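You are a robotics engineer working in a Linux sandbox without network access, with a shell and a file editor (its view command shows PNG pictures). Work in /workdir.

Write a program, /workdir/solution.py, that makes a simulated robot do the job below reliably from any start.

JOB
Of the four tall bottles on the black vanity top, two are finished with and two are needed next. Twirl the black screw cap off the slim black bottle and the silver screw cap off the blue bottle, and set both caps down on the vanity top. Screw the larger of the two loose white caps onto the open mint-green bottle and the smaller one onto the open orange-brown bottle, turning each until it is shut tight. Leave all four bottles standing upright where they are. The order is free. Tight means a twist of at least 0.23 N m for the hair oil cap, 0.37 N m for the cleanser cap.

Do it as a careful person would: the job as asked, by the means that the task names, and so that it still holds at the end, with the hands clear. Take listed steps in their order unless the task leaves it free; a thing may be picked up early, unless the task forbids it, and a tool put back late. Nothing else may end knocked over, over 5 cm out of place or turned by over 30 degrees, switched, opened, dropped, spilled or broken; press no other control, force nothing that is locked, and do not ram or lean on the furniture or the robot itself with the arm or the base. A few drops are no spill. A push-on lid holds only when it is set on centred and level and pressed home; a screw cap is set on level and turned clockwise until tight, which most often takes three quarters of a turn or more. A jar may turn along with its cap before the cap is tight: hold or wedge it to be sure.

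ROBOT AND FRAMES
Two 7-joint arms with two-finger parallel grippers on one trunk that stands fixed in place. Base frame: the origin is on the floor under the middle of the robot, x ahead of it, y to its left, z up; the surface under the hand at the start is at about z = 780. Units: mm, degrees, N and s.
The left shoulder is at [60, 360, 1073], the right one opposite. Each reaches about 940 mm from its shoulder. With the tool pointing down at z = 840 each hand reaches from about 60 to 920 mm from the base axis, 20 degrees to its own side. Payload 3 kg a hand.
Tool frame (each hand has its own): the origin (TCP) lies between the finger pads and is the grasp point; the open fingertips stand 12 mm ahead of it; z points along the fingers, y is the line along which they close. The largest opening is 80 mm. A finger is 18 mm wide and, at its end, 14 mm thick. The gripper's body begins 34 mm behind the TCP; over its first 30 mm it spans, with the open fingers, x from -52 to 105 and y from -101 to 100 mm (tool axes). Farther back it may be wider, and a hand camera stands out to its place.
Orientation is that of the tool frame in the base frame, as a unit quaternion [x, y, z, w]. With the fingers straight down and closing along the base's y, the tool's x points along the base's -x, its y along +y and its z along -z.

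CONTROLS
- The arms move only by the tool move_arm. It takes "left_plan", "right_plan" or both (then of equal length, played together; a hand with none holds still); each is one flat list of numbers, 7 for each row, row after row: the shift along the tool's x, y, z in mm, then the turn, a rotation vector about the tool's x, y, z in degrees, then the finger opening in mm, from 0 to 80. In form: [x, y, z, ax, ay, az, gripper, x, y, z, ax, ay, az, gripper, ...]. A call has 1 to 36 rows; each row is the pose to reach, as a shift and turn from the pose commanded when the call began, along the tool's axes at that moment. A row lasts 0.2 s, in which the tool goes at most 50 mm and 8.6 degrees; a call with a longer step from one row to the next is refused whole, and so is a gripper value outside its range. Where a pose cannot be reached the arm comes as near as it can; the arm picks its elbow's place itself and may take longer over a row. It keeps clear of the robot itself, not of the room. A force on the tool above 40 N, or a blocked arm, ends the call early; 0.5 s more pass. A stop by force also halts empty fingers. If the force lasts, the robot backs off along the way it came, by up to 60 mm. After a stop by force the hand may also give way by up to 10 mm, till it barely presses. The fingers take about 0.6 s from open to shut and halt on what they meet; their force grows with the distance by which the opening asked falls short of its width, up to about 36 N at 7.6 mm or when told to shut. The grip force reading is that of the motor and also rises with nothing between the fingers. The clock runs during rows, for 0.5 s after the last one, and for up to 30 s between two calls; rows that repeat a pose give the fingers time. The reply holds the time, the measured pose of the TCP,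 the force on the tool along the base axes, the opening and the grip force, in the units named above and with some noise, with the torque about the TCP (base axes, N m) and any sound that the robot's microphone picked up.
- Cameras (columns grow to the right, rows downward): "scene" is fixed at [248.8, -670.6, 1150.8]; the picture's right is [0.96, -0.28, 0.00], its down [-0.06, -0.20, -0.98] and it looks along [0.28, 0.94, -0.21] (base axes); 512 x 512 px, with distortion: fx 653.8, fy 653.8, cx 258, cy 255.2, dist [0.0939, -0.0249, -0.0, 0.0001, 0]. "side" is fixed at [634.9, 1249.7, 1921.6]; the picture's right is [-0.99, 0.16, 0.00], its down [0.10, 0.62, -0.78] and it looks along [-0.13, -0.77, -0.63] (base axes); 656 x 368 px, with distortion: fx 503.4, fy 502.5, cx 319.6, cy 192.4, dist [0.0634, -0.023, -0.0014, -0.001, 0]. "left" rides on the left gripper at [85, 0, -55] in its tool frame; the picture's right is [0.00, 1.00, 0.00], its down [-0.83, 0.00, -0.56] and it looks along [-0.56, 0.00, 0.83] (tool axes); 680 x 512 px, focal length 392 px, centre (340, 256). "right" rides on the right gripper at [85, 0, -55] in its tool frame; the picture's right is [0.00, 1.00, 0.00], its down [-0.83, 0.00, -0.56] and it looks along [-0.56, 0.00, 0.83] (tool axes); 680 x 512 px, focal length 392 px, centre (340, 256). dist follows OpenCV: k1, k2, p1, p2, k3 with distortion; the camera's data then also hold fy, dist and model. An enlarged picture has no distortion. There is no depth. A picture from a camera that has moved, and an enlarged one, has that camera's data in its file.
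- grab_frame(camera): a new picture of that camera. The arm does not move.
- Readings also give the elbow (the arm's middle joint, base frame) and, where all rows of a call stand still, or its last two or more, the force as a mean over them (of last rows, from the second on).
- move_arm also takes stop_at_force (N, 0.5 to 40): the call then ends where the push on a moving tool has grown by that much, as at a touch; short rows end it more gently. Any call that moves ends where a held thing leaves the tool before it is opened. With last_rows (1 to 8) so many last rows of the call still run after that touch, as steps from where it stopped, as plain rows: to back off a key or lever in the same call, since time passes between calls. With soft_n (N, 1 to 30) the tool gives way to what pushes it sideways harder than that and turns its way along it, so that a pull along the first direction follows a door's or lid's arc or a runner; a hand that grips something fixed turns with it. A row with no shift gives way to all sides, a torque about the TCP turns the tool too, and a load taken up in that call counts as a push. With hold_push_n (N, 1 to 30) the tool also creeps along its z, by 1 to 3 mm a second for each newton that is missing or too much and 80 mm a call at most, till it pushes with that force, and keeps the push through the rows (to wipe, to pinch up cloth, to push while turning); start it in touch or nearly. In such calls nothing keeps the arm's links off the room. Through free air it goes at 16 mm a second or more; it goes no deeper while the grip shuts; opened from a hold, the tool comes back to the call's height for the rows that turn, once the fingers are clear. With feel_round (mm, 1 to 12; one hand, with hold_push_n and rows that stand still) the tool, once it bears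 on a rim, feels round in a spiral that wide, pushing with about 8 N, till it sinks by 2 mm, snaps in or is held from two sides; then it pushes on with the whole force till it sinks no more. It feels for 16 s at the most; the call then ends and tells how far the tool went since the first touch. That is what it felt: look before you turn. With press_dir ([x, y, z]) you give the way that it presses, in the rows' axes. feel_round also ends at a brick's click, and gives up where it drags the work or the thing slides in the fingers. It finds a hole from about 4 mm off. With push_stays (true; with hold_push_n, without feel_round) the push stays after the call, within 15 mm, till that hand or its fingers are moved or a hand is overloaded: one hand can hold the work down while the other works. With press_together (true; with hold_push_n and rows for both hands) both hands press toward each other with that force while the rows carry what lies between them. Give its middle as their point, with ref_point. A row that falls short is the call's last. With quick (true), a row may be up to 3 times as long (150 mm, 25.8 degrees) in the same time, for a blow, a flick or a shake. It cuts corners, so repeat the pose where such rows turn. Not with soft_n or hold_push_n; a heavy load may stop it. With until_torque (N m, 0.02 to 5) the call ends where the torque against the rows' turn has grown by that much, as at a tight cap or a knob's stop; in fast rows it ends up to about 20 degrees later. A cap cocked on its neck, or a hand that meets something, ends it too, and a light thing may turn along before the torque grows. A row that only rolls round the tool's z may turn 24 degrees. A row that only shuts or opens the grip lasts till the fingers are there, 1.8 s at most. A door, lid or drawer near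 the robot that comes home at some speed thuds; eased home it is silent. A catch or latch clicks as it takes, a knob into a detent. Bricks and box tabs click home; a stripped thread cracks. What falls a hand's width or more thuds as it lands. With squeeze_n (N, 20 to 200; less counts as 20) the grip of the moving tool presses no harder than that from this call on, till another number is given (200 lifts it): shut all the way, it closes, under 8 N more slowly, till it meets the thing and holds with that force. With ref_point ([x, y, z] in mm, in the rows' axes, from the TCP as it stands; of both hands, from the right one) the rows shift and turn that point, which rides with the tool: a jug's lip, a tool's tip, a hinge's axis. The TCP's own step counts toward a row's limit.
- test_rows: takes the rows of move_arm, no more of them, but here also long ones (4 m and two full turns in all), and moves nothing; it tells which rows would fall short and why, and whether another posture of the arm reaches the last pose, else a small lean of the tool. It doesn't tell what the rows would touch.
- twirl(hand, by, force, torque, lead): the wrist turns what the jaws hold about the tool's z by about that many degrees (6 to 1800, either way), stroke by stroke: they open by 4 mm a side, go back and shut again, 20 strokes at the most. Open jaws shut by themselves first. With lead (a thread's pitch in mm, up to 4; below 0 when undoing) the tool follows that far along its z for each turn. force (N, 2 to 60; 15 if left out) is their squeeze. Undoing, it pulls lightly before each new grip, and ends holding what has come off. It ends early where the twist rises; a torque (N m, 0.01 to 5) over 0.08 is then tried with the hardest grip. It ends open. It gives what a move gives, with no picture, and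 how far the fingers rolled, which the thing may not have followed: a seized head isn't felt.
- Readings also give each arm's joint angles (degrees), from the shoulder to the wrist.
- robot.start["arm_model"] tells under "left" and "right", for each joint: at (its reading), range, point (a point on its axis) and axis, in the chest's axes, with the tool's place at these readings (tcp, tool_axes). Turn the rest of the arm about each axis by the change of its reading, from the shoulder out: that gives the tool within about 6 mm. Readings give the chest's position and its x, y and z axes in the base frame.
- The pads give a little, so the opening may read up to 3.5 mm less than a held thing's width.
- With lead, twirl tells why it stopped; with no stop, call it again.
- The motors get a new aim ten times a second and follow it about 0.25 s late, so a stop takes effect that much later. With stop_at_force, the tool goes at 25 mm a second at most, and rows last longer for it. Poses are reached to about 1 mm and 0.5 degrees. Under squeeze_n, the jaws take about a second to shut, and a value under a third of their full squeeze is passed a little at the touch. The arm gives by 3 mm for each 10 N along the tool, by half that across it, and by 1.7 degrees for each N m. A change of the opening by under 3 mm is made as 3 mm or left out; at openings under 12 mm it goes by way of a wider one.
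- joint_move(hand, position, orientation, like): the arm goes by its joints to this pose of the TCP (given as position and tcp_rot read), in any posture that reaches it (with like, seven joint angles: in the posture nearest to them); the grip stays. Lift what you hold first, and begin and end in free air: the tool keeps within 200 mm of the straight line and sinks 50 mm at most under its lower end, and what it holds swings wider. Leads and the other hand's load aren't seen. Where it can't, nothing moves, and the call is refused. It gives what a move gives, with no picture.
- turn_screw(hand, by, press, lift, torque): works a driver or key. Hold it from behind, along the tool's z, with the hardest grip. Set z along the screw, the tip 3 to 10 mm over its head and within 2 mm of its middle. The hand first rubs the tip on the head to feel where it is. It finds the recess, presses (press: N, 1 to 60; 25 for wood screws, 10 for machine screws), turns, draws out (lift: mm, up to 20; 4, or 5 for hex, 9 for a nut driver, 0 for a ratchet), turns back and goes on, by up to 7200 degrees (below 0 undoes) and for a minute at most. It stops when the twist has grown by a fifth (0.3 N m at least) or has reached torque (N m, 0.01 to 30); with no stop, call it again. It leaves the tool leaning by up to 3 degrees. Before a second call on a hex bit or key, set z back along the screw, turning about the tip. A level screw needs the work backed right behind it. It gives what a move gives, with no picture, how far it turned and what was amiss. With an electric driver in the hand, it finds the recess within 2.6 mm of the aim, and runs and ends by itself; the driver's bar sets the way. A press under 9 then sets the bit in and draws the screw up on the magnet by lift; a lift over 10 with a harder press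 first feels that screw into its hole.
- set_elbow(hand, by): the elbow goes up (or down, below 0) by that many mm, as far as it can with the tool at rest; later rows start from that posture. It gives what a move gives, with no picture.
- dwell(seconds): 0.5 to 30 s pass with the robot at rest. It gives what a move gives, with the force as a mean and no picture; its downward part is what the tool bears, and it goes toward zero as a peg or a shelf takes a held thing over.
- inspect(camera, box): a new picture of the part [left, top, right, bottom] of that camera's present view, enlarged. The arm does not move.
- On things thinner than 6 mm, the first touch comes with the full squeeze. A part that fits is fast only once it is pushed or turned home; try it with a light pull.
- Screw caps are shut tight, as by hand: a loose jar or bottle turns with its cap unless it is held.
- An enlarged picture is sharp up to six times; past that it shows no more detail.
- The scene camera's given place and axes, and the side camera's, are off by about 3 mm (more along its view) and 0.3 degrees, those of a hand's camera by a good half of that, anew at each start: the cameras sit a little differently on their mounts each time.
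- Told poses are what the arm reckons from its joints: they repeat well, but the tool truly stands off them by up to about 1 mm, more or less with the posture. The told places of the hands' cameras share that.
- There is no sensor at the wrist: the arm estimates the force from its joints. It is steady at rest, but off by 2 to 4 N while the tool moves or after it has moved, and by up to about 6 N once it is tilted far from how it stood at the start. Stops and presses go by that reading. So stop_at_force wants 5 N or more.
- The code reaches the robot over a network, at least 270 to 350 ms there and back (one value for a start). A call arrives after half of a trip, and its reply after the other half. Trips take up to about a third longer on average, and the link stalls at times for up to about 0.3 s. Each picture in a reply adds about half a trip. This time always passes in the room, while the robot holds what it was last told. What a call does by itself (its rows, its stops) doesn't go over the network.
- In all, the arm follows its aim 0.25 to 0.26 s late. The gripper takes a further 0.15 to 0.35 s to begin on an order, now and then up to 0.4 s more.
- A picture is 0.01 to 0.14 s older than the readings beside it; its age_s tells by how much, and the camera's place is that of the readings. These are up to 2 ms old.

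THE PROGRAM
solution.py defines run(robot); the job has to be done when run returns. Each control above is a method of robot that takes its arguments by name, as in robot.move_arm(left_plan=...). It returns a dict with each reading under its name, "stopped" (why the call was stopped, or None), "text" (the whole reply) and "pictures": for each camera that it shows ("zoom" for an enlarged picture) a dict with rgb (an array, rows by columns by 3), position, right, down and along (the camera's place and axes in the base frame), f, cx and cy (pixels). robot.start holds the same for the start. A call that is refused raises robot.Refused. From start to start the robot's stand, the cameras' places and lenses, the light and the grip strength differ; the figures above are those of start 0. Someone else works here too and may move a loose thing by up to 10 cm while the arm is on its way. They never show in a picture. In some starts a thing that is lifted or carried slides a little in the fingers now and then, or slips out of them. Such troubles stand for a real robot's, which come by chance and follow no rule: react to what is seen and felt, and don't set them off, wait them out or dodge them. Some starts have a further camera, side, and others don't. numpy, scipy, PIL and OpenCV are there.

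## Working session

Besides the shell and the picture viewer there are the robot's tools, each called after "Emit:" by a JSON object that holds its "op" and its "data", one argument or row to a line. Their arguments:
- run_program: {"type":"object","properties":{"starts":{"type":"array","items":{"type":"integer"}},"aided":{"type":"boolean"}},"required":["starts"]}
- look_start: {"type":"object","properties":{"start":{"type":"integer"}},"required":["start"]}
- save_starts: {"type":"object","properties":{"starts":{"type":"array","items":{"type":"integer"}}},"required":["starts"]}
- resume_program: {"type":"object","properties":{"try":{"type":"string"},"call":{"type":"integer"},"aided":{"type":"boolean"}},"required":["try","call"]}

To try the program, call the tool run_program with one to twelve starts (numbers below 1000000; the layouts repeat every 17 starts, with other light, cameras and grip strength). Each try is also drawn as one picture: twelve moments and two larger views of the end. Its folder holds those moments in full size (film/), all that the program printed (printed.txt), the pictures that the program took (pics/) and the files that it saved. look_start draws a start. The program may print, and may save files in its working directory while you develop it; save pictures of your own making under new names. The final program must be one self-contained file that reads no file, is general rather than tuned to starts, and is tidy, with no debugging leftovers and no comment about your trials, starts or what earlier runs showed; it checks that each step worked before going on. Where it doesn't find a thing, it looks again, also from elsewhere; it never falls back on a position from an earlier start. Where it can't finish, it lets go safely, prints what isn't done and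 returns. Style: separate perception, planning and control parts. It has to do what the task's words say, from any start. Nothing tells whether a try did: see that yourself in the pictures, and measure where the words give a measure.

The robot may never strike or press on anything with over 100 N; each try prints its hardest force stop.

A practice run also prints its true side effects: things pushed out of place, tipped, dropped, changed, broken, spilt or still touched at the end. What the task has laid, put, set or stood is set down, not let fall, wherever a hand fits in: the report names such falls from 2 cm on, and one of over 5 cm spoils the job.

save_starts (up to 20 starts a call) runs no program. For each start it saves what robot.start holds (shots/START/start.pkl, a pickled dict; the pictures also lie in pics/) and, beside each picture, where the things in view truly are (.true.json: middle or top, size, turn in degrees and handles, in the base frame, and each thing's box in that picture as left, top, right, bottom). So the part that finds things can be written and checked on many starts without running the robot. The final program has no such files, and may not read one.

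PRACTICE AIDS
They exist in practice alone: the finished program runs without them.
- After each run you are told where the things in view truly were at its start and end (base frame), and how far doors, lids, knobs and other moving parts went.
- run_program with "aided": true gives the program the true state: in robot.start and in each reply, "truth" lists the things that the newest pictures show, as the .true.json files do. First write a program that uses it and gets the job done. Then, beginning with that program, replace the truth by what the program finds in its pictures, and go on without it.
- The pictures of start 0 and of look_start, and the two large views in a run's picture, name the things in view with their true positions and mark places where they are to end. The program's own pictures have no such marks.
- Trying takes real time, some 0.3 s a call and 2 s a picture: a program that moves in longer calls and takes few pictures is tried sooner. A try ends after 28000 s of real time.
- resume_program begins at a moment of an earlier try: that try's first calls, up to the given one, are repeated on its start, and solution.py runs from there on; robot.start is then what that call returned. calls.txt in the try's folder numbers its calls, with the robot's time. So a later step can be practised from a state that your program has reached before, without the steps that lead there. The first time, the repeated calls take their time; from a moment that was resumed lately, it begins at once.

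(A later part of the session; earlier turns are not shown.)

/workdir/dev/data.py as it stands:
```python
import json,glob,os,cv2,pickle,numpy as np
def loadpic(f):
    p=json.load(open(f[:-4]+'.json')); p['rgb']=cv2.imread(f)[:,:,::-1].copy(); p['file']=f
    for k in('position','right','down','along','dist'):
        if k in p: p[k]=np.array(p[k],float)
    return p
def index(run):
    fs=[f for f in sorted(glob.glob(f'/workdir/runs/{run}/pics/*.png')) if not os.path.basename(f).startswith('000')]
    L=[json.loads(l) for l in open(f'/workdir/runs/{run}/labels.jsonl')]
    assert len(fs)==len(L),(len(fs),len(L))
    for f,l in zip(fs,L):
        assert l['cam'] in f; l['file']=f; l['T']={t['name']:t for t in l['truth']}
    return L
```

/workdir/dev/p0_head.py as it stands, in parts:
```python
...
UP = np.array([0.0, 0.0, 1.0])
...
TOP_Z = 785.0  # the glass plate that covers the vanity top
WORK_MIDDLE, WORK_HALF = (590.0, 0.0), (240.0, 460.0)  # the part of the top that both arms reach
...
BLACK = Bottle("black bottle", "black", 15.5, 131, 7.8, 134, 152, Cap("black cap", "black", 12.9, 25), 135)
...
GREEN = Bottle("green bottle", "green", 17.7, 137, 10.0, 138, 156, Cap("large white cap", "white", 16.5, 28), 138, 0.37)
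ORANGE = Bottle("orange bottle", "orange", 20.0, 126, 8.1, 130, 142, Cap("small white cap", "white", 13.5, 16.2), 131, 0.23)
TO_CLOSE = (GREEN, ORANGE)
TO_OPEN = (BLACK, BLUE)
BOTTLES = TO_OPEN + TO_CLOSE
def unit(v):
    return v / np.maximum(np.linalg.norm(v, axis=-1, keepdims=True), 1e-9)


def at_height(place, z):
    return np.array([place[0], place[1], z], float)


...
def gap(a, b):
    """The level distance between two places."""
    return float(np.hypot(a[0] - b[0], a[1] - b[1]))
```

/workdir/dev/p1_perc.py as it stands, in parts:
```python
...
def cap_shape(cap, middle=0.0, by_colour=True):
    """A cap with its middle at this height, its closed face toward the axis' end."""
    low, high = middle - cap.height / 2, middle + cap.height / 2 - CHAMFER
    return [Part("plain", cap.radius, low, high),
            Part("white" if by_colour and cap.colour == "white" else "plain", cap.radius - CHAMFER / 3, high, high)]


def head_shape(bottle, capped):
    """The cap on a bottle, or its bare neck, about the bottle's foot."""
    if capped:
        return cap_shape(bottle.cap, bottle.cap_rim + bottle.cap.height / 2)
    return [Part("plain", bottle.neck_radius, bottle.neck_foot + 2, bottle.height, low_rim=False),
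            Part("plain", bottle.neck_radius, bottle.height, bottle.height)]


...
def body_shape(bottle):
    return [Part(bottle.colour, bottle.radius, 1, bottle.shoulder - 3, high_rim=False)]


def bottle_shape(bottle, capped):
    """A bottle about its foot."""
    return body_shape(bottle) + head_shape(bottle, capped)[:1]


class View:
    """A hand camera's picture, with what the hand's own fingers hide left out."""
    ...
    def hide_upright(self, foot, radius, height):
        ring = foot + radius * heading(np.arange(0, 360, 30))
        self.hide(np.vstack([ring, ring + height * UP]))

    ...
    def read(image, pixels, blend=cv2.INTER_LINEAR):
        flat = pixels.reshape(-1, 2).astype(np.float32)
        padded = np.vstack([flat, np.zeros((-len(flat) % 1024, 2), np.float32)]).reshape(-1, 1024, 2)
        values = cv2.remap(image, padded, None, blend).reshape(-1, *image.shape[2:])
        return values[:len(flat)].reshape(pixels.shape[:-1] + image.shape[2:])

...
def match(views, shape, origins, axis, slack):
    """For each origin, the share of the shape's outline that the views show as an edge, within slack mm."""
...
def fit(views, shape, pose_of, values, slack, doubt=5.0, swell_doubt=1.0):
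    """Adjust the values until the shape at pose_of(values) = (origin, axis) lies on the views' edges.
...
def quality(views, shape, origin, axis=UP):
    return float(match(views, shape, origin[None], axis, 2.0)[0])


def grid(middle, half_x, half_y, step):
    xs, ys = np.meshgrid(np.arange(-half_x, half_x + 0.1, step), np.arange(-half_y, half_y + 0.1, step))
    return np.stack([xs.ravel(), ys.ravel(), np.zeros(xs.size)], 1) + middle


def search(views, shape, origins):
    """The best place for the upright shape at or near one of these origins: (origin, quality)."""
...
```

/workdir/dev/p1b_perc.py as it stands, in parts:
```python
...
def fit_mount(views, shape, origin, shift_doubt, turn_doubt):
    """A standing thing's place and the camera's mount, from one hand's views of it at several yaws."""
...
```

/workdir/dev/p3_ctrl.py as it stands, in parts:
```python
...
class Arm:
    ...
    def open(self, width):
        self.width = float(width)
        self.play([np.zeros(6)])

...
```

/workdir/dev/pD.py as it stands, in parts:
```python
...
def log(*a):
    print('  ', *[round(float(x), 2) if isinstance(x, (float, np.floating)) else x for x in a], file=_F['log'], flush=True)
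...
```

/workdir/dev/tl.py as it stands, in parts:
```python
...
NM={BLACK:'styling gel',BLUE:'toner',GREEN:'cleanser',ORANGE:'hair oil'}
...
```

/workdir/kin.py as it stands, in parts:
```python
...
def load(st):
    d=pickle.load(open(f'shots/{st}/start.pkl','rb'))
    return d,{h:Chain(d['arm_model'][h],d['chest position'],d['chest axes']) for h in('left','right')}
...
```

```bash
cd /workdir/dev && cat > t11.py <<'E'
from tl import *
import re
from multiprocessing import Pool
CAM=np.array([[0,1,0],[-0.8263,0,-0.5633],[-0.5633,0,0.8263]])
def pview(f,opening=80,mount=np.zeros(6)):
    p=loadpic(f); F=np.array([p['right'],p['down'],p['along']]); R=Rotation.from_matrix(F.T@CAM).as_matrix()
    return View(p,p['position']-R@[85,0,-55],R,opening,mount)
def layout(n):
    T={}
    for f in glob.glob(f'/workdir/shots/{n%17}/pics/*.true.json'):
        d=json.load(open(f)); d=d if isinstance(d,list) else d.get('things',d)
        for t in d: T.setdefault(t['name'],t)
    out={b:at_height(T[NM[b]+' bottle']['centre'],TOP_Z) for b in BOTTLES}
    l=unit(out[BLACK]-out[ORANGE]); b=np.array([l[1],-l[0],0])
    for B in TO_CLOSE: out[B.cap]=out[B]-90*b-l+B.cap.height/2*UP
    return out
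def runs():
    for d in sorted(glob.glob('/workdir/runs/0[1-9]*')):
        fs=[f for f in sorted(glob.glob(d+'/pics/*.png')) if '/000_' not in f][:12]
        if ''.join(f.split('_')[-1][0] for f in fs)=='lrlllllrrrrr': yield d,fs,int(d.split('start')[1])
def cands(views,shape,origins,n=6):
    scores=np.concatenate([match(views,shape,c,UP,3.5) for c in np.array_split(origins,len(origins)//3000+1)])
    out=[]
    for _ in range(n):
        i=np.argmax(scores); peak=origins[i]; c=scores[i]
        scores[np.linalg.norm(origins-peak,axis=1)<15]=-1
        close=grid(peak,5,5,1.0); fine=match(views,shape,close,UP,1.5); best=close[np.argmax(fine)]
        o=at_height(fit(views,shape,lambda v:(at_height(v,best[2]),UP),best[:2],2.0),best[2])
        out.append((o,c,fine.max(),quality(views,shape,o)))
    return out
def one(a):
    d,fs,n=a; T=layout(n); M=[]
    for k in (2,7):
        vs=[pview(f) for f in fs[k:k+5]]; sh=body_shape(GREEN)+head_shape(GREEN,False)
        M.append(fit_mount(vs,sh,T[GREEN],1.5,0.06)[1])
    res={'M':M}
    for cal in (0,1):
        vs=[pview(f,80,m*cal) for f,m in zip(fs[:2],M)]
        if not cal:
            for b in BOTTLES: res[b.name,cal]=cands(vs,bottle_shape(b,b in TO_OPEN),grid(at_height(WORK_MIDDLE,TOP_Z),*WORK_HALF,5))
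        for v in vs:
            for b in BOTTLES: v.hide_upright(T[b],b.radius+2,(b.cap_rim+b.cap.height if b in TO_OPEN else b.height)+2)
        for b in TO_CLOSE: res[b.cap.name,cal]=cands(vs,cap_shape(b.cap),grid(at_height(WORK_MIDDLE,TOP_Z+b.cap.height/2),*WORK_HALF,4))
    return d,n,res
if __name__=='__main__':
    with Pool(2) as p: R=p.map(one,list(runs()))
    pickle.dump(R,open('/tmp/c.pkl','wb'))
E
cat > t12.py <<'E'
from t11 import *
R=pickle.load(open('/tmp/c.pkl','rb'))
for d,n,res in R:
    T=layout(n); s=d.split('/')[-1].ljust(17)
    def best(c,f): return max([x[3] for x in c if f(x[0])]+[0])
    for b in BOTTLES:
        c=res[b.name,0]; s+=' %.2f/%.2f'%(best(c,lambda o:gap(o,T[b])<10),best(c,lambda o:gap(o,T[b])>25))
    for cal in (0,1):
        s+=' |'
        for b,o in ((GREEN,ORANGE),(ORANGE,GREEN)):
            c=res[b.cap.name,cal]; s+='  %.2f/%.2f/%.2f'%(best(c,lambda p:gap(p,T[b.cap])<10),best(c,lambda p:gap(p,T[o.cap])<30),best(c,lambda p:gap(p,T[o.cap])>30 and gap(p,T[b.cap])>30))
    print(s)
E
export OMP_NUM_THREADS=1; time python3 t11.py && python3 t12.py
```

```text
017_start5        0.80/0.64 0.81/0.29 0.90/0.20 0.80/0.34 |  0.96/0.50/0.53  0.92/0.49/0.63 |  0.97/0.52/0.52  0.92/0.46/0.63
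018_start1        0.74/0.50 0.79/0.42 0.94/0.28 0.68/0.36 |  0.96/0.68/0.56  0.97/0.45/0.65 |  0.98/0.69/0.57  0.97/0.45/0.66
018_start2        0.77/0.48 0.86/0.28 0.98/0.33 0.82/0.41 |  0.98/0.57/0.62  0.97/0.00/0.65 |  0.98/0.56/0.60  0.97/0.00/0.65
018_start6        0.80/0.49 0.71/0.25 0.85/0.33 0.86/0.40 |  0.80/0.46/0.53  0.80/0.00/0.59 |  0.98/0.42/0.55  0.98/0.43/0.58
019_start0        0.77/0.61 0.90/0.38 0.88/0.40 0.73/0.36 |  0.95/0.45/0.61  0.91/0.00/0.67 |  0.97/0.43/0.62  0.96/0.00/0.67
019_start10       0.74/0.52 0.76/0.34 0.88/0.35 0.83/0.38 |  0.86/0.62/0.53  0.96/0.48/0.55 |  0.95/0.63/0.47  0.96/0.47/0.55
019_start4        0.79/0.52 0.82/0.43 0.92/0.29 0.67/0.29 |  0.95/0.58/0.62  0.88/0.46/0.57 |  0.94/0.60/0.60  0.84/0.43/0.62
019_start7        0.81/0.57 0.81/0.26 0.87/0.31 0.68/0.38 |  0.89/0.58/0.51  0.82/0.43/0.56 |  0.93/0.57/0.62  0.90/0.48/0.54
019_start8        0.78/0.59 0.81/0.47 0.88/0.49 0.66/0.41 |  0.88/0.62/0.63  0.89/0.41/0.44 |  0.96/0.58/0.62  0.96/0.46/0.49
019_start9        0.81/0.46 0.93/0.38 0.93/0.17 0.83/0.38 |  0.98/0.41/0.56  0.97/0.00/0.63 |  0.98/0.44/0.56  0.98/0.00/0.64
021_start11       0.78/0.57 0.77/0.31 0.94/0.32 0.70/0.31 |  0.97/0.57/0.52  0.97/0.44/0.57 |  0.98/0.62/0.55  0.97/0.43/0.56
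021_start12       0.80/0.60 0.81/0.34 0.90/0.43 0.61/0.48 |  0.95/0.75/0.51  0.93/0.43/0.57 |  0.96/0.72/0.49  0.93/0.45/0.58
021_start13       0.76/0.63 0.84/0.35 0.88/0.31 0.81/0.35 |  0.97/0.56/0.52  0.97/0.45/0.60 |  0.97/0.56/0.56  0.97/0.41/0.62
021_start14       0.82/0.54 0.87/0.41 0.90/0.33 0.87/0.41 |  0.96/0.48/0.66  0.93/0.00/0.65 |  0.97/0.48/0.73  0.94/0.00/0.68
021_start15       0.81/0.68 0.89/0.33 0.91/0.40 0.82/0.46 |  0.96/0.50/0.72  0.90/0.38/0.65 |  0.97/0.44/0.76  0.94/0.39/0.72
021_start16       0.81/0.61 0.84/0.44 0.94/0.39 0.60/0.42 |  0.97/0.72/0.55  0.97/0.46/0.56 |  0.97/0.72/0.62  0.97/0.44/0.59
023_start2        0.77/0.48 0.87/0.28 0.98/0.33 0.82/0.41 |  0.98/0.57/0.62  0.97/0.00/0.65 |  0.98/0.57/0.60  0.97/0.00/0.65
023_start3        0.76/0.51 0.86/0.37 0.89/0.37 0.74/0.43 |  0.97/0.68/0.47  0.99/0.38/0.64 |  0.98/0.69/0.51  0.99/0.43/0.64
024_start4        0.79/0.52 0.82/0.43 0.92/0.29 0.67/0.29 |  0.95/0.58/0.62  0.88/0.46/0.57 |  0.94/0.59/0.59  0.84/0.00/0.62
024_start5        0.80/0.64 0.80/0.28 0.90/0.19 0.80/0.34 |  0.96/0.50/0.54  0.91/0.48/0.63 |  0.97/0.52/0.54  0.91/0.46/0.62
026_start5        0.80/0.64 0.81/0.29 0.90/0.20 0.80/0.34 |  0.96/0.50/0.53  0.92/0.49/0.63 |  0.97/0.53/0.52  0.92/0.46/0.63
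027_start101      0.76/0.52 0.85/0.42 0.92/0.34 0.72/0.44 |  0.97/0.71/0.54  0.97/0.44/0.48 |  0.96/0.68/0.56  0.97/0.45/0.44
027_start102      0.75/0.49 0.91/0.30 0.92/0.29 0.84/0.37 |  0.97/0.49/0.61  0.94/0.00/0.66 |  0.98/0.42/0.60  0.97/0.00/0.66
027_start103      0.66/0.50 0.70/0.39 0.90/0.34 0.73/0.33 |  0.74/0.62/0.58  0.96/0.43/0.67 |  0.97/0.65/0.58  0.96/0.42/0.67
027_start104      0.74/0.50 0.81/0.30 0.96/0.32 0.80/0.44 |  0.95/0.71/0.64  0.98/0.41/0.73 |  0.97/0.72/0.64  0.98/0.39/0.70
027_start105      0.73/0.59 0.86/0.40 0.94/0.38 0.75/0.56 |  0.98/0.60/0.53  0.98/0.42/0.71 |  0.98/0.63/0.51  0.98/0.43/0.70
027_start106      0.76/0.49 0.77/0.29 0.80/0.23 0.71/0.33 |  0.89/0.48/0.60  0.83/0.47/0.60 |  0.96/0.53/0.62  0.95/0.45/0.63
028_start2011     0.78/0.66 0.80/0.33 0.91/0.34 0.72/0.30 |  0.89/0.62/0.50  0.80/0.47/0.57 |  0.96/0.66/0.51  0.94/0.46/0.58
028_start3134     0.78/0.51 0.91/0.27 0.90/0.32 0.88/0.40 |  0.97/0.45/0.64  0.93/0.46/0.62 |  0.97/0.40/0.62  0.98/0.00/0.63
028_start4257     0.85/0.57 0.87/0.26 0.95/0.30 0.84/0.39 |  0.94/0.53/0.53  0.92/0.43/0.54 |  0.95/0.52/0.47  0.93/0.46/0.54
028_start6503     0.77/0.54 0.91/0.32 0.89/0.24 0.68/0.37 |  0.87/0.50/0.58  0.77/0.00/0.67 |  0.97/0.46/0.58  0.97/0.00/0.67
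028_start7626     0.73/0.56 0.82/0.38 0.93/0.35 0.76/0.44 |  0.95/0.62/0.63  0.95/0.45/0.60 |  0.95/0.64/0.45  0.95/0.47/0.60
029_start10995    0.77/0.69 0.84/0.40 0.85/0.34 0.53/0.40 |  0.92/0.60/0.50  0.87/0.00/0.69 |  0.97/0.60/0.49  0.97/0.45/0.69
029_start12118    0.78/0.66 0.84/0.40 0.89/0.26 0.88/0.43 |  0.97/0.49/0.70  0.94/0.00/0.70 |  0.96/0.51/0.65  0.93/0.00/0.67
029_start13241    0.80/0.67 0.86/0.33 0.91/0.37 0.85/0.41 |  0.97/0.47/0.70  0.95/0.00/0.67 |  0.97/0.44/0.70  0.95/0.44/0.67
029_start14364    0.74/0.56 0.81/0.35 0.91/0.46 0.59/0.41 |  0.96/0.71/0.56  0.96/0.46/0.48 |  0.96/0.69/0.57  0.96/0.44/0.47
029_start8749     0.73/0.48 0.76/0.46 0.87/0.40 0.69/0.26 |  0.93/0.60/0.64  0.92/0.42/0.59 |  0.97/0.60/0.63  0.92/0.45/0.59
029_start9872     0.67/0.54 0.59/0.41 0.81/0.49 0.74/0.45 |  0.72/0.63/0.58  0.93/0.47/0.51 |  0.96/0.61/0.58  0.93/0.46/0.51
030_start20401    0.76/0.48 0.81/0.46 0.96/0.20 0.74/0.34 |  0.97/0.67/0.53  0.97/0.44/0.64 |  0.97/0.68/0.52  0.97/0.44/0.67
030_start209289   0.78/0.49 0.88/0.30 0.90/0.33 0.81/0.39 |  0.89/0.63/0.54  0.98/0.42/0.63 |  0.98/0.63/0.55  0.98/0.42/0.66
030_start31512    0.82/0.65 0.84/0.39 0.93/0.27 0.60/0.40 |  0.95/0.62/0.53  0.97/0.00/0.63 |  0.98/0.60/0.55  0.97/0.45/0.66
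030_start320390   0.69/0.58 0.73/0.37 0.86/0.36 0.63/0.41 |  0.84/0.61/0.52  0.83/0.47/0.50 |  0.96/0.65/0.55  0.96/0.46/0.50
030_start42623    0.75/0.51 0.86/0.29 0.92/0.25 0.60/0.31 |  0.95/0.61/0.61  0.85/0.42/0.70 |  0.95/0.64/0.61  0.86/0.45/0.71
030_start431402   0.67/0.55 0.64/0.35 0.84/0.35 0.80/0.46 |  0.60/0.65/0.63  0.96/0.47/0.60 |  0.95/0.66/0.50  0.96/0.47/0.54
030_start53734    0.80/0.48 0.79/0.38 0.84/0.35 0.74/0.38 |  0.84/0.54/0.66  0.78/0.00/0.66 |  0.97/0.47/0.70  0.95/0.00/0.66
030_start542513   0.78/0.52 0.92/0.24 0.93/0.21 0.77/0.37 |  0.98/0.49/0.51  0.98/0.00/0.65 |  0.98/0.43/0.59  0.98/0.00/0.65
030_start64845    0.83/0.59 0.83/0.24 0.84/0.30 0.51/0.34 |  0.84/0.59/0.52  0.82/0.00/0.56 |  0.93/0.63/0.52  0.92/0.47/0.57
030_start75956    0.77/0.50 0.91/0.35 0.93/0.34 0.81/0.34 |  0.98/0.54/0.54  0.95/0.42/0.64 |  0.98/0.45/0.55  0.97/0.00/0.70
030_start87067    0.75/0.57 0.80/0.31 0.91/0.31 0.73/0.53 |  0.95/0.71/0.61  0.94/0.47/0.57 |  0.94/0.73/0.41  0.93/0.47/0.57
030_start98178    0.75/0.52 0.89/0.43 0.93/0.35 0.81/0.53 |  0.90/0.33/0.48  0.98/0.40/0.69 |  0.98/0.39/0.48  0.98/0.00/0.65
031_start431402   0.65/0.52 0.63/0.39 0.85/0.34 0.80/0.41 |  0.61/0.66/0.67  0.96/0.46/0.55 |  0.94/0.68/0.48  0.96/0.47/0.54
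031_start542513   0.78/0.52 0.92/0.25 0.93/0.22 0.77/0.37 |  0.98/0.49/0.51  0.98/0.00/0.65 |  0.98/0.43/0.56  0.98/0.00/0.65
031_start87067    0.75/0.57 0.80/0.32 0.91/0.30 0.73/0.53 |  0.95/0.71/0.61  0.94/0.47/0.57 |  0.94/0.74/0.55  0.93/0.47/0.57
real	2m43.613s
user	5m3.121s
sys	0m2.053s
```

```bash
cd /workdir/dev && cat > t13.py <<'E'
from t11 import *
import collections
R=pickle.load(open('/tmp/c.pkl','rb'))
F=collections.defaultdict(list)
for d,n,res in R:
    T=layout(n); m=np.mean([T[b] for b in BOTTLES],0); l=unit(T[BLACK]-T[ORANGE]); b=np.array([l[1],-l[0],0])
    for th in list(BOTTLES)+[GREEN.cap,ORANGE.cap]:
        for o,c,f,q in res[th.name,int(isinstance(th,Cap))]:
            if gap(o,T[th])>20 and q>0.48: F[th.name,round((o-m)@b/20)*20,round((o-m)@l/40)*40].append(q)
for k in sorted(F): print(k,len(F[k]),round(max(F[k]),2))
print(np.array([r[2]['M'] for r in R]).reshape(-1,6).std(0), np.abs(np.array([r[2]['M'] for r in R]).reshape(-1,6)).max(0))
E
python3 t13.py; cd ..; python3 - <<'E'
import glob,re,collections,numpy as np
S=collections.defaultdict(list)
for f in sorted(glob.glob('runs/0*/log.txt')):
    if int(f[5:8])<17: continue
    L=open(f).read().split('\n'); tag=None; last=None
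    for i,l in enumerate(L):
        if l.startswith('#'): tag=re.search(r"\['(\w+)",l).group(1)
        m=re.match(r'\s+locate (\d+) \[.*\] ([-\d.]+)',l)
        if m:
            n=L[i+1].split('[')[0].strip(); n=re.sub(r'(True|False).*','',n)
            S[tag,m.group(1),n].append(float(m.group(2)))
for k in sorted(S): print(k,len(S[k]),np.percentile(S[k],[0,5,50,100]).round(2))
E
grep -c locate runs/031_start87067/log.txt; ls runs/*/labels.jsonl | wc -l
```

```text
('black bottle', -120, -80) 2 0.5
('black bottle', -100, -440) 2 0.52
('black bottle', -80, -480) 1 0.49
('black bottle', -80, -440) 12 0.64
('black bottle', -80, -400) 3 0.59
('black bottle', -80, -160) 1 0.5
('black bottle', -60, -520) 3 0.54
('black bottle', -60, -480) 3 0.54
('black bottle', -60, -200) 9 0.61
('black bottle', -60, -160) 6 0.59
('black bottle', -40, -200) 20 0.6
('black bottle', -40, -160) 14 0.57
('black bottle', -40, 200) 7 0.58
('black bottle', -20, -200) 1 0.52
('black bottle', -20, 160) 2 0.67
('black bottle', -20, 200) 36 0.7
('black bottle', 20, 200) 22 0.74
('black bottle', 40, 200) 5 0.55
('black bottle', 180, 360) 1 0.49
('black bottle', 220, -320) 2 0.57
('black bottle', 260, 360) 3 0.54
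('green bottle', -240, 160) 1 0.49
('green bottle', -200, 200) 1 0.49
('large white cap', -240, -400) 2 0.51
('large white cap', -240, -320) 1 0.52
('large white cap', -240, 160) 1 0.62
('large white cap', -220, -440) 8 0.55
('large white cap', -220, -400) 7 0.56
('large white cap', -220, -320) 1 0.53
('large white cap', -200, -400) 8 0.62
('large white cap', -200, -360) 4 0.55
('large white cap', -200, -320) 1 0.48
('large white cap', -200, -280) 3 0.63
('large white cap', -200, 0) 1 0.56
('large white cap', -200, 200) 2 0.51
('large white cap', -180, -440) 3 0.54
('large white cap', -180, -400) 10 0.61
('large white cap', -180, -360) 4 0.62
('large white cap', -180, 440) 2 0.55
('large white cap', -100, -200) 39 0.74
('large white cap', 120, -240) 1 0.51
('large white cap', 120, -200) 2 0.6
('large white cap', 120, 160) 7 0.64
('large white cap', 120, 240) 4 0.62
('large white cap', 160, -280) 2 0.55
('large white cap', 160, 240) 1 0.76
('large white cap', 180, 200) 4 0.62
('large white cap', 180, 240) 12 0.73
('large white cap', 260, -240) 2 0.55
('large white cap', 260, 240) 1 0.53
('large white cap', 260, 320) 11 0.62
('large white cap', 280, 240) 1 0.56
('orange bottle', -200, 160) 2 0.56
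('orange bottle', 20, -200) 8 0.62
('orange bottle', 40, -200) 2 0.53
('small white cap', -260, -400) 1 0.49
('small white cap', -260, -320) 1 0.49
('small white cap', -260, -200) 1 0.48
('small white cap', -240, -360) 4 0.66
('small white cap', -240, -320) 8 0.71
('small white cap', -220, -440) 3 0.51
('small white cap', -220, -360) 1 0.49
('small white cap', -220, -320) 1 0.49
('small white cap', -200, -480) 1 0.56
('small white cap', -200, -280) 1 0.6
('small white cap', -180, -400) 2 0.62
('small white cap', -100, -440) 6 0.58
('small white cap', -80, -440) 1 0.52
('small white cap', -20, -160) 3 0.52
('small white cap', 0, -240) 2 0.69
('small white cap', 0, -80) 5 0.67
('small white cap', 0, -40) 1 0.62
('small white cap', 0, 80) 3 0.66
('small white cap', 0, 200) 5 0.62
('small white cap', 0, 240) 3 0.58
('small white cap', 20, -240) 3 0.53
('small white cap', 20, -80) 4 0.66
('small white cap', 20, -40) 14 0.67
('small white cap', 20, 40) 4 0.66
('small white cap', 20, 80) 5 0.6
('small white cap', 20, 240) 5 0.59
('small white cap', 40, -240) 1 0.56
('small white cap', 40, 40) 9 0.7
('small white cap', 40, 200) 2 0.64
('small white cap', 40, 240) 4 0.63
('small white cap', 60, -240) 5 0.66
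('small white cap', 60, 240) 2 0.57
('small white cap', 60, 280) 11 0.67
('small white cap', 80, -280) 2 0.67
('small white cap', 120, 200) 5 0.7
('small white cap', 140, -240) 3 0.7
('small white cap', 140, -200) 1 0.57
('small white cap', 140, 200) 1 0.61
('small white cap', 140, 240) 4 0.67
('small white cap', 180, -280) 5 0.57
('small white cap', 180, 240) 2 0.49
('small white cap', 180, 280) 5 0.72
('small white cap', 200, -320) 2 0.53
('small white cap', 200, 240) 2 0.62
('small white cap', 200, 280) 3 0.64
('small white cap', 240, -280) 3 0.66
('small white cap', 240, 280) 3 0.55
[1.36 1.08 2.04 0.07 0.05 0.07] [3.46 2.82 4.76 0.2  0.19 0.17]
('hold', '132', 'hold black bottle 3') 1 [0.58 0.58 0.58 0.58]
('hold', '132', 'hold orange bottle 0') 1 [0.84 0.84 0.84 0.84]
('hold', '4', 'hold black bottle 0') 20 [0.69 0.71 0.77 0.83]
('hold', '4', 'hold black bottle 0 None') 12 [0.75 0.76 0.76 0.79]
('hold', '4', 'hold black bottle 1') 20 [0.76 0.76 0.82 0.84]
('hold', '4', 'hold black bottle 1 None') 12 [0.79 0.8  0.82 0.84]
('hold', '4', 'hold black bottle 2') 20 [0.76 0.76 0.86 0.9 ]
('hold', '4', 'hold black bottle 2 None') 12 [0.75 0.78 0.87 0.9 ]
('hold', '4', 'hold black bottle 3') 19 [0.63 0.68 0.77 0.83]
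('hold', '4', 'hold black bottle 3 None') 12 [0.7  0.72 0.79 0.82]
('hold', '4', 'hold blue bottle 0') 17 [0.81 0.82 0.84 0.87]
('hold', '4', 'hold blue bottle 0 None') 12 [0.8  0.81 0.84 0.86]
('hold', '4', 'hold blue bottle 1') 17 [0.83 0.88 0.93 0.94]
('hold', '4', 'hold blue bottle 1 None') 12 [0.89 0.91 0.93 0.95]
('hold', '4', 'hold blue bottle 2') 17 [0.85 0.86 0.91 0.93]
('hold', '4', 'hold blue bottle 2 None') 12 [0.88 0.9  0.91 0.94]
('hold', '4', 'hold blue bottle 3') 17 [0.73 0.76 0.84 0.88]
('hold', '4', 'hold blue bottle 3 None') 12 [0.81 0.82 0.84 0.87]
('hold', '4', 'hold green bottle 0') 20 [0.93 0.93 0.94 0.94]
('hold', '4', 'hold green bottle 0 None') 13 [0.93 0.93 0.94 0.94]
('hold', '4', 'hold green bottle 1') 20 [0.9  0.91 0.93 0.96]
('hold', '4', 'hold green bottle 1 None') 13 [0.9  0.91 0.93 0.95]
('hold', '4', 'hold green bottle 2') 20 [0.88 0.89 0.9  0.94]
('hold', '4', 'hold green bottle 2 None') 13 [0.87 0.88 0.92 0.93]
('hold', '4', 'hold green bottle 3') 20 [0.69 0.76 0.8  0.96]
('hold', '4', 'hold green bottle 3 None') 13 [0.66 0.68 0.78 0.92]
('hold', '4', 'hold orange bottle 0') 22 [0.79 0.8  0.88 0.93]
('hold', '4', 'hold orange bottle 0 None') 12 [0.8  0.81 0.88 0.92]
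('hold', '4', 'hold orange bottle 1') 22 [0.81 0.82 0.86 0.91]
('hold', '4', 'hold orange bottle 1 None') 12 [0.83 0.83 0.87 0.9 ]
('hold', '4', 'hold orange bottle 2') 22 [0.67 0.75 0.83 0.88]
('hold', '4', 'hold orange bottle 2 None') 12 [0.71 0.73 0.82 0.85]
('hold', '4', 'hold orange bottle 3') 22 [0.67 0.67 0.74 0.82]
('hold', '4', 'hold orange bottle 3 None') 12 [0.6  0.66 0.74 0.79]
('hold', '4', 'locate 132') 2 [-0.02  0.01  0.28  0.58]
('reach_for', '132', 'cap large white cap') 4 [0.58 0.64 0.98 0.98]
('reach_for', '132', 'cap small white cap') 8 [0.5  0.5  0.76 0.98]
('reach_for', '132', 'global small white cap') 2 [0.45 0.45 0.47 0.49]
('reach_for', '4', 'cap large white cap') 86 [0.75 0.76 0.95 0.99]
('reach_for', '4', 'cap large white cap None') 42 [0.73 0.79 0.96 0.99]
('reach_for', '4', 'cap small white cap') 143 [0.7  0.74 0.88 0.99]
('reach_for', '4', 'cap small white cap None') 42 [0.75 0.81 0.92 0.98]
('reach_for', '4', 'locate 132') 14 [0.03 0.04 0.4  0.58]
('set_down', '4', 'cap black cap') 16 [0.86 0.87 0.88 0.9 ]
('set_down', '4', 'cap black cap None') 12 [0.85 0.86 0.88 0.9 ]
('set_down', '4', 'cap large white cap') 8 [0.97 0.97 0.98 0.98]
('set_down', '4', 'cap silver cap') 16 [0.75 0.76 0.83 0.87]
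('set_down', '4', 'cap silver cap None') 12 [0.71 0.74 0.83 0.87]
('set_down', '4', 'cap small white cap') 9 [0.88 0.89 0.92 0.98]
('survey', '132', 'cap small white cap') 4 [0.55 0.56 0.66 0.97]
('survey', '132', 'global small white cap') 4 [0.39 0.39 0.39 0.39]
('survey', '132', 'is_capped black bottle ') 1 [0.83 0.83 0.83 0.83]
('survey', '132', 'is_capped blue bottle ') 1 [0.87 0.87 0.87 0.87]
('survey', '132', 'is_capped green bottle ') 1 [0.94 0.94 0.94 0.94]
('survey', '132', 'is_capped orange bottle ') 1 [0.87 0.87 0.87 0.87]
('survey', '4', 'bottle black bottle') 41 [0.74 0.75 0.78 0.94]
('survey', '4', 'bottle black bottle None') 7 [0.74 0.74 0.82 0.87]
('survey', '4', 'bottle blue bottle') 41 [0.82 0.83 0.85 0.93]
('survey', '4', 'bottle blue bottle None') 7 [0.82 0.82 0.86 0.92]
('survey', '4', 'bottle green bottle') 41 [0.9  0.92 0.94 0.98]
('survey', '4', 'bottle green bottle None') 7 [0.92 0.92 0.94 0.95]
('survey', '4', 'bottle orange bottle') 41 [0.65 0.72 0.81 0.9 ]
('survey', '4', 'bottle orange bottle None') 7 [0.6  0.64 0.81 0.86]
('survey', '4', 'cap black cap') 30 [0.83 0.84 0.86 0.9 ]
('survey', '4', 'cap black cap None') 10 [0.84 0.84 0.86 0.9 ]
('survey', '4', 'cap large white cap') 35 [0.89 0.91 0.95 0.98]
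('survey', '4', 'cap silver cap') 33 [0.62 0.63 0.72 0.77]
('survey', '4', 'cap silver cap None') 12 [0.63 0.64 0.68 0.72]
('survey', '4', 'cap small white cap') 56 [0.61 0.62 0.97 0.98]
('survey', '4', 'cap small white cap None') 1 [0.94 0.94 0.94 0.94]
('survey', '4', 'is_capped black bottle ') 42 [0.68 0.71 0.83 0.9 ]
('survey', '4', 'is_capped blue bottle ') 42 [0.79 0.83 0.87 0.94]
('survey', '4', 'is_capped green bottle ') 42 [0.9  0.91 0.94 1.  ]
('survey', '4', 'is_capped orange bottle ') 42 [0.62 0.65 0.81 0.91]
('survey', '4', 'locate 132') 12 [0.   0.   0.18 0.5 ]
30
50
```

```bash
cd /workdir && sed -n '/seat large/,/on_neck green/p' runs/031_start542513/log.txt | cut -c1-200; python3 - <<'E'
import glob,re,collections,numpy as np
S=collections.defaultdict(list)
for f in sorted(glob.glob('runs/0*/log.txt')):
    if f[5:8] not in('019','021','027','031'): continue
    for l in open(f):
        m=re.search(r"^# \d+ (\[.*?\]).* F \[(.*?)\]",l)
        if m: S[m.group(1)].append((round(np.linalg.norm([float(x) for x in m.group(2).split()])),f[5:-8]))
for k in sorted(S,key=lambda k:-max(S[k])[0])[:14]: print(k,len(S[k]),sorted(S[k])[::-1][:5])
E
```

```text
   seat large white cap 0.34 [ 0.15  0.   26.  ] 15.5 [-0.8 -1.6  0.7]
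# 64 ['twirl', 'tighten'] twirl right {'by': 450, 'force': 15, 'lead': 3.0, 'torque': 0.52} the twist at the wrist rose to the torque asked for [575.8  26.9 948.8] o 50.2 0.0 F [0. 0. 0.] Tz 0.02 q [1
   fingers rolled: 286.0 | strokes: 4 | stopped: the twist at the wrist rose to the torque asked for
# 65 ['open', 'wind_up'] move_arm right {}  [575.8  26.9 948.8] o 43.2 0.1 F [0. 0. 0.] Tz 0.02 q [104. -10.  52.  12.] t 140.3
# 66 ['wind_up', 'tighten'] move_arm right {}  [576.3  27.1 949.2] o 43.2 0.0 F [-0.  2. -1.] Tz 0.06 q [ 103.  -23.   55. -104.] t 144.5
# 67 ['roll', 'twist_after'] move_arm right {}  [575.6  27.  949. ] o 43.2 0.1 F [-1.  2. -0.] Tz 0.12 q [ 103.  -22.   55. -101.] t 146.1
   twist 0.12 -0.03
# 68 ['shut', 'wind_up'] move_arm right {'squeeze_n': 200}  [575.7  26.5 949.1] o 32.6 21.2 F [-1.  2. -1.] Tz 0.08 q [ 103.  -22.   55. -101.] t 148.1
# 69 ['roll', 'twist_after'] move_arm right {}  [575.6  26.5 949. ] o 32.6 20.5 F [-2. -1. -0.] Tz 0.14 q [104. -22.  55. -99.] t 149.7
   twist 0.14 -0.33
# 70 ['roll', 'twist_after'] move_arm right {}  [575.4  26.5 949. ] o 32.4 21.0 F [-3. -1. -1.] Tz 0.15 q [104. -22.  55. -98.] t 151.3
   twist 0.15 -0.32
# 71 ['roll', 'twist_after'] move_arm right {}  [575.3  26.5 949. ] o 32.4 21.2 F [-4.  1. -1.] Tz 0.12 q [104. -22.  55. -96.] t 153.1
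   twist 0.12 -0.3
# 72 ['roll', 'twist_after'] move_arm right {}  [575.4  26.7 949. ] o 32.2 21.1 F [-2. -1. -0.] Tz 0.21 q [103. -21.  55. -95.] t 154.7
   twist 0.21 -0.31
# 73 ['roll', 'twist_after'] move_arm right {}  [575.4  26.6 949. ] o 32.2 20.6 F [-1. -2.  1.] Tz 0.27 q [103. -21.  55. -93.] t 156.3
   twist 0.27 -0.32
# 74 ['roll', 'twist_after'] move_arm right {}  [575.4  26.5 948.8] o 32.0 20.3 F [-0. -1.  1.] Tz 0.2 q [103. -21.  55. -92.] t 157.9
   twist 0.2 -0.39
# 75 ['roll', 'twist_after'] move_arm right {}  [575.3  26.6 948.7] o 32.0 20.5 F [ 1. -1.  1.] Tz 0.2 q [103. -21.  55. -90.] t 159.4
   twist 0.2 -0.34
# 76 ['roll', 'twist_after'] move_arm right {}  [575.   26.9 948.9] o 32.0 20.4 F [ 2. -0.  1.] Tz 0.27 q [103. -21.  55. -89.] t 161.1
   twist 0.27 -0.41
# 77 ['roll', 'twist_after'] move_arm right {}  [575.   26.9 948.8] o 32.0 19.4 F [ 0. -1.  1.] Tz 0.44 q [104. -21.  54. -88.] t 162.7
   twist 0.44 -0.37
# 78 ['roll', 'twist_after'] move_arm right {}  [574.9  26.8 948.9] o 32.0 19.7 F [-0. -1.  1.] Tz 0.53 q [104. -20.  54. -87.] t 164.2
   twist 0.53 -0.47
# 79 ['roll', 'twist_after'] move_arm right {}  [575.1  26.9 948.8] o 32.0 19.6 F [-1. -1.  1.] Tz 0.56 q [103. -20.  55. -85.] t 165.8
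   twist 0.56 -0.46
# 80 ['roll', 'twist_after'] move_arm right {}  [574.9  26.7 948.8] o 32.0 20.1 F [-2. -2. -0.] Tz 0.5 q [104. -20.  54. -84.] t 167.4
   twist 0.5 -0.51
# 81 ['roll', 'twist_after'] move_arm right {}  [575.7  26.4 948.8] o 32.2 20.1 F [-2. -1. -1.] Tz 0.33 q [104. -20.  54. -82.] t 169.1
   twist 0.33 -0.34
# 82 ['roll', 'twist_after'] move_arm right {}  [575.3  26.6 948.7] o 32.2 20.8 F [-0. -2. -0.] Tz 0.46 q [104. -20.  54. -81.] t 170.7
   twist 0.46 -0.36
# 83 ['roll', 'twist_after'] move_arm right {}  [575.4  26.3 948.8] o 32.4 21.2 F [-2. -2.  0.] Tz 0.43 q [104. -19.  54. -80.] t 172.3
   twist 0.43 -0.29
# 84 ['roll', 'twist_after'] move_arm right {}  [575.4  26.3 948.7] o 32.4 21.4 F [-1. -1. -1.] Tz 0.24 q [104. -19.  54. -78.] t 173.8
   twist 0.24 -0.33
# 85 ['roll', 'twist_after'] move_arm right {}  [575.4  26.7 948.8] o 32.4 21.1 F [-1. -2. -0.] Tz 0.17 q [103. -19.  54. -76.] t 175.4
   twist 0.17 -0.38
# 86 ['roll', 'twist_after'] move_arm right {}  [575.3  26.5 948.8] o 32.4 20.7 F [-0. -1. -1.] Tz 0.16 q [104. -19.  54. -76.] t 177.0
   twist 0.16 -0.42
# 87 ['roll', 'twist_after'] move_arm right {}  [575.3  26.4 948.8] o 32.4 20.9 F [-3. -2.  0.] Tz 0.3 q [104. -19.  54. -74.] t 178.6
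   twist 0.3 -0.42
# 88 ['open', 'wind_up'] move_arm right {}  [575.8  26.8 948.8] o 43.4 0.1 F [-2. -1. -1.] Tz 0.06 q [104. -19.  54. -73.] t 180.0
# 89 ['roll', 'twist_after'] move_arm right {}  [575.8  26.7 948.8] o 43.4 0.0 F [-2. -1. -1.] Tz 0.06 q [104. -19.  54. -73.] t 181.6
   twist 0.06 -0.16
   wind_up green bottle [-0.02  0.14  0.14  0.12  0.17  0.2   0.2   0.18  0.25  0.31  0.41  0.42  0.41  0.24  0.32  0.27  0.19  0.18  0.2   0.27]
# 90 ['open', 'wind_up'] move_arm right {}  [575.8  26.7 948.8] o 43.4 0.0 F [-2. -1. -1.] Tz 0.07 q [104. -19.  54. -73.] t 182.6
# 91 ['wind_up', 'tighten'] move_arm right {}  [575.3  27.5 949.2] o 43.4 0.1 F [-1.  1.  1.] Tz 0.11 q [ 103.  -22.   55. -104.] t 184.4
# 92 ['roll', 'twist_after'] move_arm right {}  [575.5  27.1 948.7] o 43.4 0.1 F [-2.  1.  2.] Tz 0.03 q [ 103.  -22.   55. -102.] t 186.0
   twist 0.03 -0.23
# 93 ['shut', 'wind_up'] move_arm right {'squeeze_n': 200}  [575.4  26.8 948.6] o 32.4 21.2 F [-2.  0.  2.] Tz 0.06 q [ 103.  -22.   55. -102.] t 188.2
# 94 ['roll', 'twist_after'] move_arm right {}  [575.1  26.6 948.7] o 32.4 20.9 F [-3. -0.  1.] Tz 0.37 q [104. -22.  55. -99.] t 189.8
   twist 0.37 -0.49
# 95 ['roll', 'twist_after'] move_arm right {}  [575.8  26.8 948.7] o 32.4 20.8 F [-2. -1.  1.] Tz 0.21 q [103. -22.  55. -98.] t 191.4
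   twist 0.21 -0.41
# 96 ['roll', 'twist_after'] move_arm right {}  [575.3  26.8 948.6] o 32.4 21.0 F [-2. -3.  0.] Tz 0.16 q [103. -21.  55. -96.] t 193.0
   twist 0.16 -0.45
# 97 ['roll', 'twist_after'] move_arm right {}  [575.2  26.5 948.7] o 32.2 21.1 F [-4.  1.  1.] Tz 0.24 q [104. -21.  54. -95.] t 194.6
   twist 0.24 -0.41
# 98 ['roll', 'twist_after'] move_arm right {}  [575.6  26.2 948.9] o 32.2 20.1 F [-0. -1.  0.] Tz 0.15 q [104. -21.  54. -94.] t 196.2
   twist 0.15 -0.44
# 99 ['roll', 'twist_after'] move_arm right {}  [575.9  26.6 948.8] o 32.0 21.5 F [-2. -2.  0.] Tz 0.32 q [103. -21.  55. -92.] t 197.8
   twist 0.32 -0.21
# 100 ['roll', 'twist_after'] move_arm right {}  [575.5  27.  948.8] o 32.0 21.3 F [-1. -2. -2.] Tz 0.11 q [104. -20.  54. -91.] t 199.4
   twist 0.11 -0.29
# 101 ['roll', 'twist_after'] move_arm right {}  [575.9  26.8 948.9] o 32.0 21.2 F [-0. -2. -0.] Tz 0.31 q [103. -20.  54. -89.] t 201.0
   twist 0.31 -0.51
# 102 ['roll', 'twist_after'] move_arm right {}  [575.7  26.5 948.9] o 32.0 21.5 F [-0. -2. -1.] Tz 0.4 q [104. -20.  54. -88.] t 202.6
   twist 0.4 -0.59
# 103 ['roll', 'twist_after'] move_arm right {}  [576.   26.9 948.8] o 32.0 20.9 F [-1. -3.  0.] Tz 0.49 q [104. -20.  54. -87.] t 204.2
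   twist 0.49 -0.55
# 104 ['roll', 'twist_after'] move_arm right {}  [575.8  26.6 948.8] o 32.0 21.1 F [-1. -2. -2.] Tz 0.52 q [104. -20.  54. -86.] t 205.8
   twist 0.52 -0.63
# 105 ['roll', 'twist_after'] move_arm right {}  [575.8  27.  948.8] o 32.0 21.0 F [-2. -2.  0.] Tz 0.56 q [104. -20.  54. -84.] t 207.3
   twist 0.56 -0.68
# 106 ['roll', 'twist_after'] move_arm right {}  [575.6  26.7 948.8] o 32.0 21.0 F [-2.  1. -1.] Tz 0.56 q [104. -20.  54. -83.] t 208.9
   twist 0.56 -0.66
# 107 ['roll', 'twist_after'] move_arm right {}  [575.8  26.6 948.8] o 32.2 21.0 F [-4.  1.  0.] Tz 0.54 q [104. -19.  54. -81.] t 210.6
   twist 0.54 -0.71
# 108 ['roll', 'twist_after'] move_arm right {}  [575.5  27.  948.8] o 32.2 20.9 F [-3. -1.  1.] Tz 0.31 q [104. -19.  54. -80.] t 212.2
   twist 0.31 -0.51
# 109 ['roll', 'twist_after'] move_arm right {}  [575.3  27.  948.9] o 32.4 21.1 F [-4. -1.  1.] Tz 0.37 q [104. -19.  54. -78.] t 213.7
   twist 0.37 -0.52
# 110 ['roll', 'twist_after'] move_arm right {}  [575.5  26.9 948.8] o 32.4 20.8 F [-2. -2.  0.] Tz 0.27 q [104. -19.  54. -77.] t 215.3
   twist 0.27 -0.38
# 111 ['roll', 'twist_after'] move_arm right {}  [575.3  26.8 948.9] o 32.4 21.2 F [-2. -2.  1.] Tz 0.35 q [104. -19.  54. -76.] t 216.9
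   twist 0.35 -0.46
# 112 ['roll', 'twist_after'] move_arm right {}  [575.9  27.  948.8] o 32.4 21.6 F [-3. -2.  1.] Tz 0.37 q [104. -19.  54. -74.] t 218.5
   twist 0.37 -0.39
# 113 ['open', 'wind_up'] move_arm right {}  [575.9  26.9 948.9] o 43.4 0.0 F [-0. -1.  1.] Tz 0.05 q [104. -19.  54. -74.] t 219.9
# 114 ['roll', 'twist_after'] move_arm right {}  [575.9  26.9 948.9] o 43.4 0.1 F [-1. -0.  1.] Tz 0.05 q [104. -19.  54. -74.] t 221.5
   twist 0.05 -0.11
   wind_up green bottle [0.02 0.32 0.2  0.2  0.22 0.19 0.16 0.09 0.31 0.39 0.42 0.47 0.52 0.51 0.52 0.31 0.34 0.22 0.3  0.28]
# 115 ['feel', 'leave_cap'] move_arm right {'stop_at_force': 6.0}  [576.1  27.4 968.9] o 43.4 0.1 F [-2.  0.  0.] Tz 0.0 q [103. -18.  56. -74.] t 223.7
# 116 ['circle', 'check_seated'] move_arm right {}  [577.8  25.9 996. ] o 43.4 0.1 F [-0.  0. -0.] Tz -0.01 q [ 101.  -19.   60. -106.] t 225.5
# 117 ['circle', 'check_seated'] look right
# 118 ['circle', 'check_seated'] move_arm right {}  [576.5  26.6 995.9] o 43.4 0.0 F [-1.  2.  0.] Tz 0.02 q [101.  -9.  58.   8.] t 230.2
# 119 ['circle', 'check_seated'] look right
   on_neck green bottle [-1.39  0.2   0.84  0.58  0.66] 0.65 ([574.0, 26.0, 937.0], 0)
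['wind_up', 'tighten'] 57 [(15, '019_start8'), (5, '019_start8'), (4, '027_start105'), (4, '019_start8'), (4, '019_start8')]
['hold', 'close_bottle'] 216 [(10, '019_start9'), (9, '019_start9'), (9, '019_start9'), (8, '027_start104'), (8, '027_start104')]
['shut', 'hold'] 85 [(10, '019_start9'), (9, '027_start103'), (9, '027_start103'), (9, '019_start9'), (8, '019_start9')]
['let_go', 'close_bottle'] 123 [(10, '027_start104'), (10, '019_start9'), (9, '027_start104'), (9, '019_start9'), (9, '019_start9')]
['stand_by', 'set_posture'] 372 [(9, '027_start104'), (9, '027_start104'), (8, '027_start103'), (7, '031_start87067'), (7, '031_start431402')]
['open', 'let_go'] 85 [(9, '019_start9'), (9, '019_start9'), (8, '027_start104'), (8, '027_start104'), (8, '027_start103')]
['stand_by', 'let_go'] 95 [(9, '027_start104'), (8, '027_start104'), (8, '027_start103'), (8, '027_start103'), (7, '021_start14')]
['hold', 'open_bottle'] 210 [(9, '027_start103'), (9, '027_start103'), (9, '019_start9'), (9, '019_start9'), (8, '027_start103')]
['let_go', 'open_bottle'] 126 [(9, '027_start103'), (9, '027_start103'), (9, '027_start103'), (9, '019_start9'), (9, '019_start9')]
['feel', 'seat'] 41 [(6, '027_start101'), (6, '021_start11'), (5, '019_start9'), (5, '019_start10'), (4, '019_start9')]
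['open', 'clear_hands'] 1 [(6, '019_start8')]
['let_go', 'clear_hands'] 6 [(6, '021_start14'), (6, '021_start14'), (5, '021_start14'), (2, '019_start8'), (2, '019_start8')]
['stand_by', 'take_roles'] 2 [(6, '031_start542513'), (4, '019_start9')]
['roll', 'twist_after'] 392 [(6, '027_start102'), (5, '027_start102'), (5, '021_start14'), (5, '021_start14'), (5, '021_start14')]
```

```bash
cd /workdir && cat > dev/probe.py <<'E'
def run(robot):
    s = robot.start
    print(s.get("stopped"), '|', ' | '.join(l for l in s["text"].split('\n') if not any(k in l for k in ('joint', 'elbow', 'chest', 'tcp_rot'))))
    seen = {}
    for cam in ('left', 'right', 'scene'):
        for t in robot.grab_frame(camera=cam).get('truth', []):
            if t['name'].startswith(('cleanser',)): seen[t['name']] = (t['centre'], t['yaw'], t['tilt'], t['foot_top_z'])
    print(seen)
E
cp dev/probe.py solution.py
```

```text
(no output)
```

Emit:
{"op": "resume_program", "data": {
  "try": "030_start542513",
  "call": 211,
  "aided": true
}}

```text
start 542513: the program ran to its end; ended at 408 s after 3 calls; force stops 0; side effects: none; picture: runs/032_start542513/film.png
truly, at the start (base frame, mm): styling gel bottle middle [552.0, 285.0, 861.0], turned -85.0 degrees; toner bottle middle [564.0, 155.0, 851.0], turned -85.0 degrees; cleanser bottle middle [576.0, 26.0, 863.0], turned -85.0 degrees; hair oil bottle middle [588.0, -103.0, 856.0], turned -85.0 degrees; styling gel cap middle [552.0, 285.0, 932.0], turned -85.0 degrees; powder brush middle [778.0, 478.0, 1232.0], turned -85.0 degrees; buffing brush middle [751.0, 507.0, 1224.0], turned -85.0 degrees; toner cap middle [564.0, 155.0, 914.0], turned -85.0 degrees; brush holder middle [787.0, 513.0, 1183.0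], turned -85.0 degrees; liner brush middle [748.0, 545.0, 1223.0], turned -85.0 degrees; blush brush middle [801.0, 501.0, 1228.0], turned -85.0 degrees; eyeshadow brush middle [772.0, 550.0, 1238.0], turned -85.0 degrees; trinket box lid middle [789.0, 500.0, 1029.0], turned to -0.0 degrees (shut 0.0, open 95.0); brow pencil cap middle [776.0, 541.0, 1063.0], turned -85.0 degrees; contour brush middle [824.0, 511.0, 1236.0], turned -85.0 degrees; brow brush middle [796.0, 550.0, 1224.0], turned -85.0 degrees
truly, at the end (base frame, mm): styling gel bottle middle [552.0, 285.0, 861.0], turned -85.0 degrees; toner bottle middle [564.0, 155.0, 851.0], turned -85.0 degrees; cleanser bottle middle [576.0, 26.0, 863.0], turned -86.0 degrees; hair oil bottle middle [588.0, -103.0, 856.0], turned -85.0 degrees; hair oil cap middle [588.0, -103.0, 924.0], turned 164.0 degrees; cleanser cap middle [576.0, 26.0, 937.0], turned 165.0 degrees; styling gel cap middle [552.0, 285.0, 932.0], turned -85.0 degrees; toner cap middle [564.0, 155.0, 914.0], turned -85.0 degrees; cherry lip oil cap middle [828.0, -123.0, 848.0], turned -85.0 degrees; potted succulent middle [799.0, -269.0, 880.0], turned -85.0 degrees; coral lip oil cap middle [843.0, -104.0, 861.0], turned -85.0 degrees; glass plate middle [608.0, 89.0, 782.0], turned -83.0 degrees; lemon lip oil cap middle [834.0, -163.0, 847.0], turned -85.0 degrees; cherry lip oil bottle middle [828.0, -123.0, 825.0], turned -85.0 degrees; coral lip oil bottle middle [843.0, -104.0, 832.0], turned -85.0 degrees; lemon lip oil bottle middle [834.0, -163.0, 825.0], turned -85.0 degrees
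truly, parts that move: trinket box lid turns from 0 (shut) to 95 (open) degrees: -0 at the start, -0 to -0 on the way, -0 at the end; claw clip jaw turns from 0 (shut) to 38 (open) degrees: -0 at the start, -0 to -0 on the way, -0 at the end; claw clip jaw turns from 0 (shut) to 38 (open) degrees: -0 at the start, -0 to -0 on the way, -0 at the end; claw clip jaw turns from 0 (shut) to 38 (open) degrees: -0 at the start, -0 to -0 on the way, -0 at the end; mirror power key slides from 0 (shut) to 2 (open) mm: -0 at the start, -0 to -0 on the way, -0 at the end; mirror dimmer key slides from 0 (shut) to 2 (open) mm: -0 at the start, -0 to -0 on the way, -0 at the end; mirror colour key slides from 0 (shut) to 2 (open) mm: -0 at the start, -0 to -0 on the way, -0 at the end; end vanity drawer slides from 0 (shut) to 281 (open) mm: 0 at the start, 0 to 0 on the way, 0 at the end
None | clock: 406.8 | left_position: [520.1, 320.3, 1131.2] | left_ft_force: [-4.1, -1.4, -3.4] | left_wrist_torque: [0.32, -0.49, -0.02] | left_opening: 79.6 | left_grasp_force: 0.1 | right_position: [588.6, -102.7, 1004.7] | right_ft_force: [0.6, -1.2, -1.4] | right_wrist_torque: [0.3, -0.05, 0.06] | right_opening: 37.4 | right_grasp_force: 0.0
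{'cleanser bottle': ([576.0, 26.0, 863.0], -86.0, 0, [785.0, 941.0]), 'cleanser cap': ([576.0, 26.0, 937.0], 165.0, 0, [923.0, 951.0])}
```

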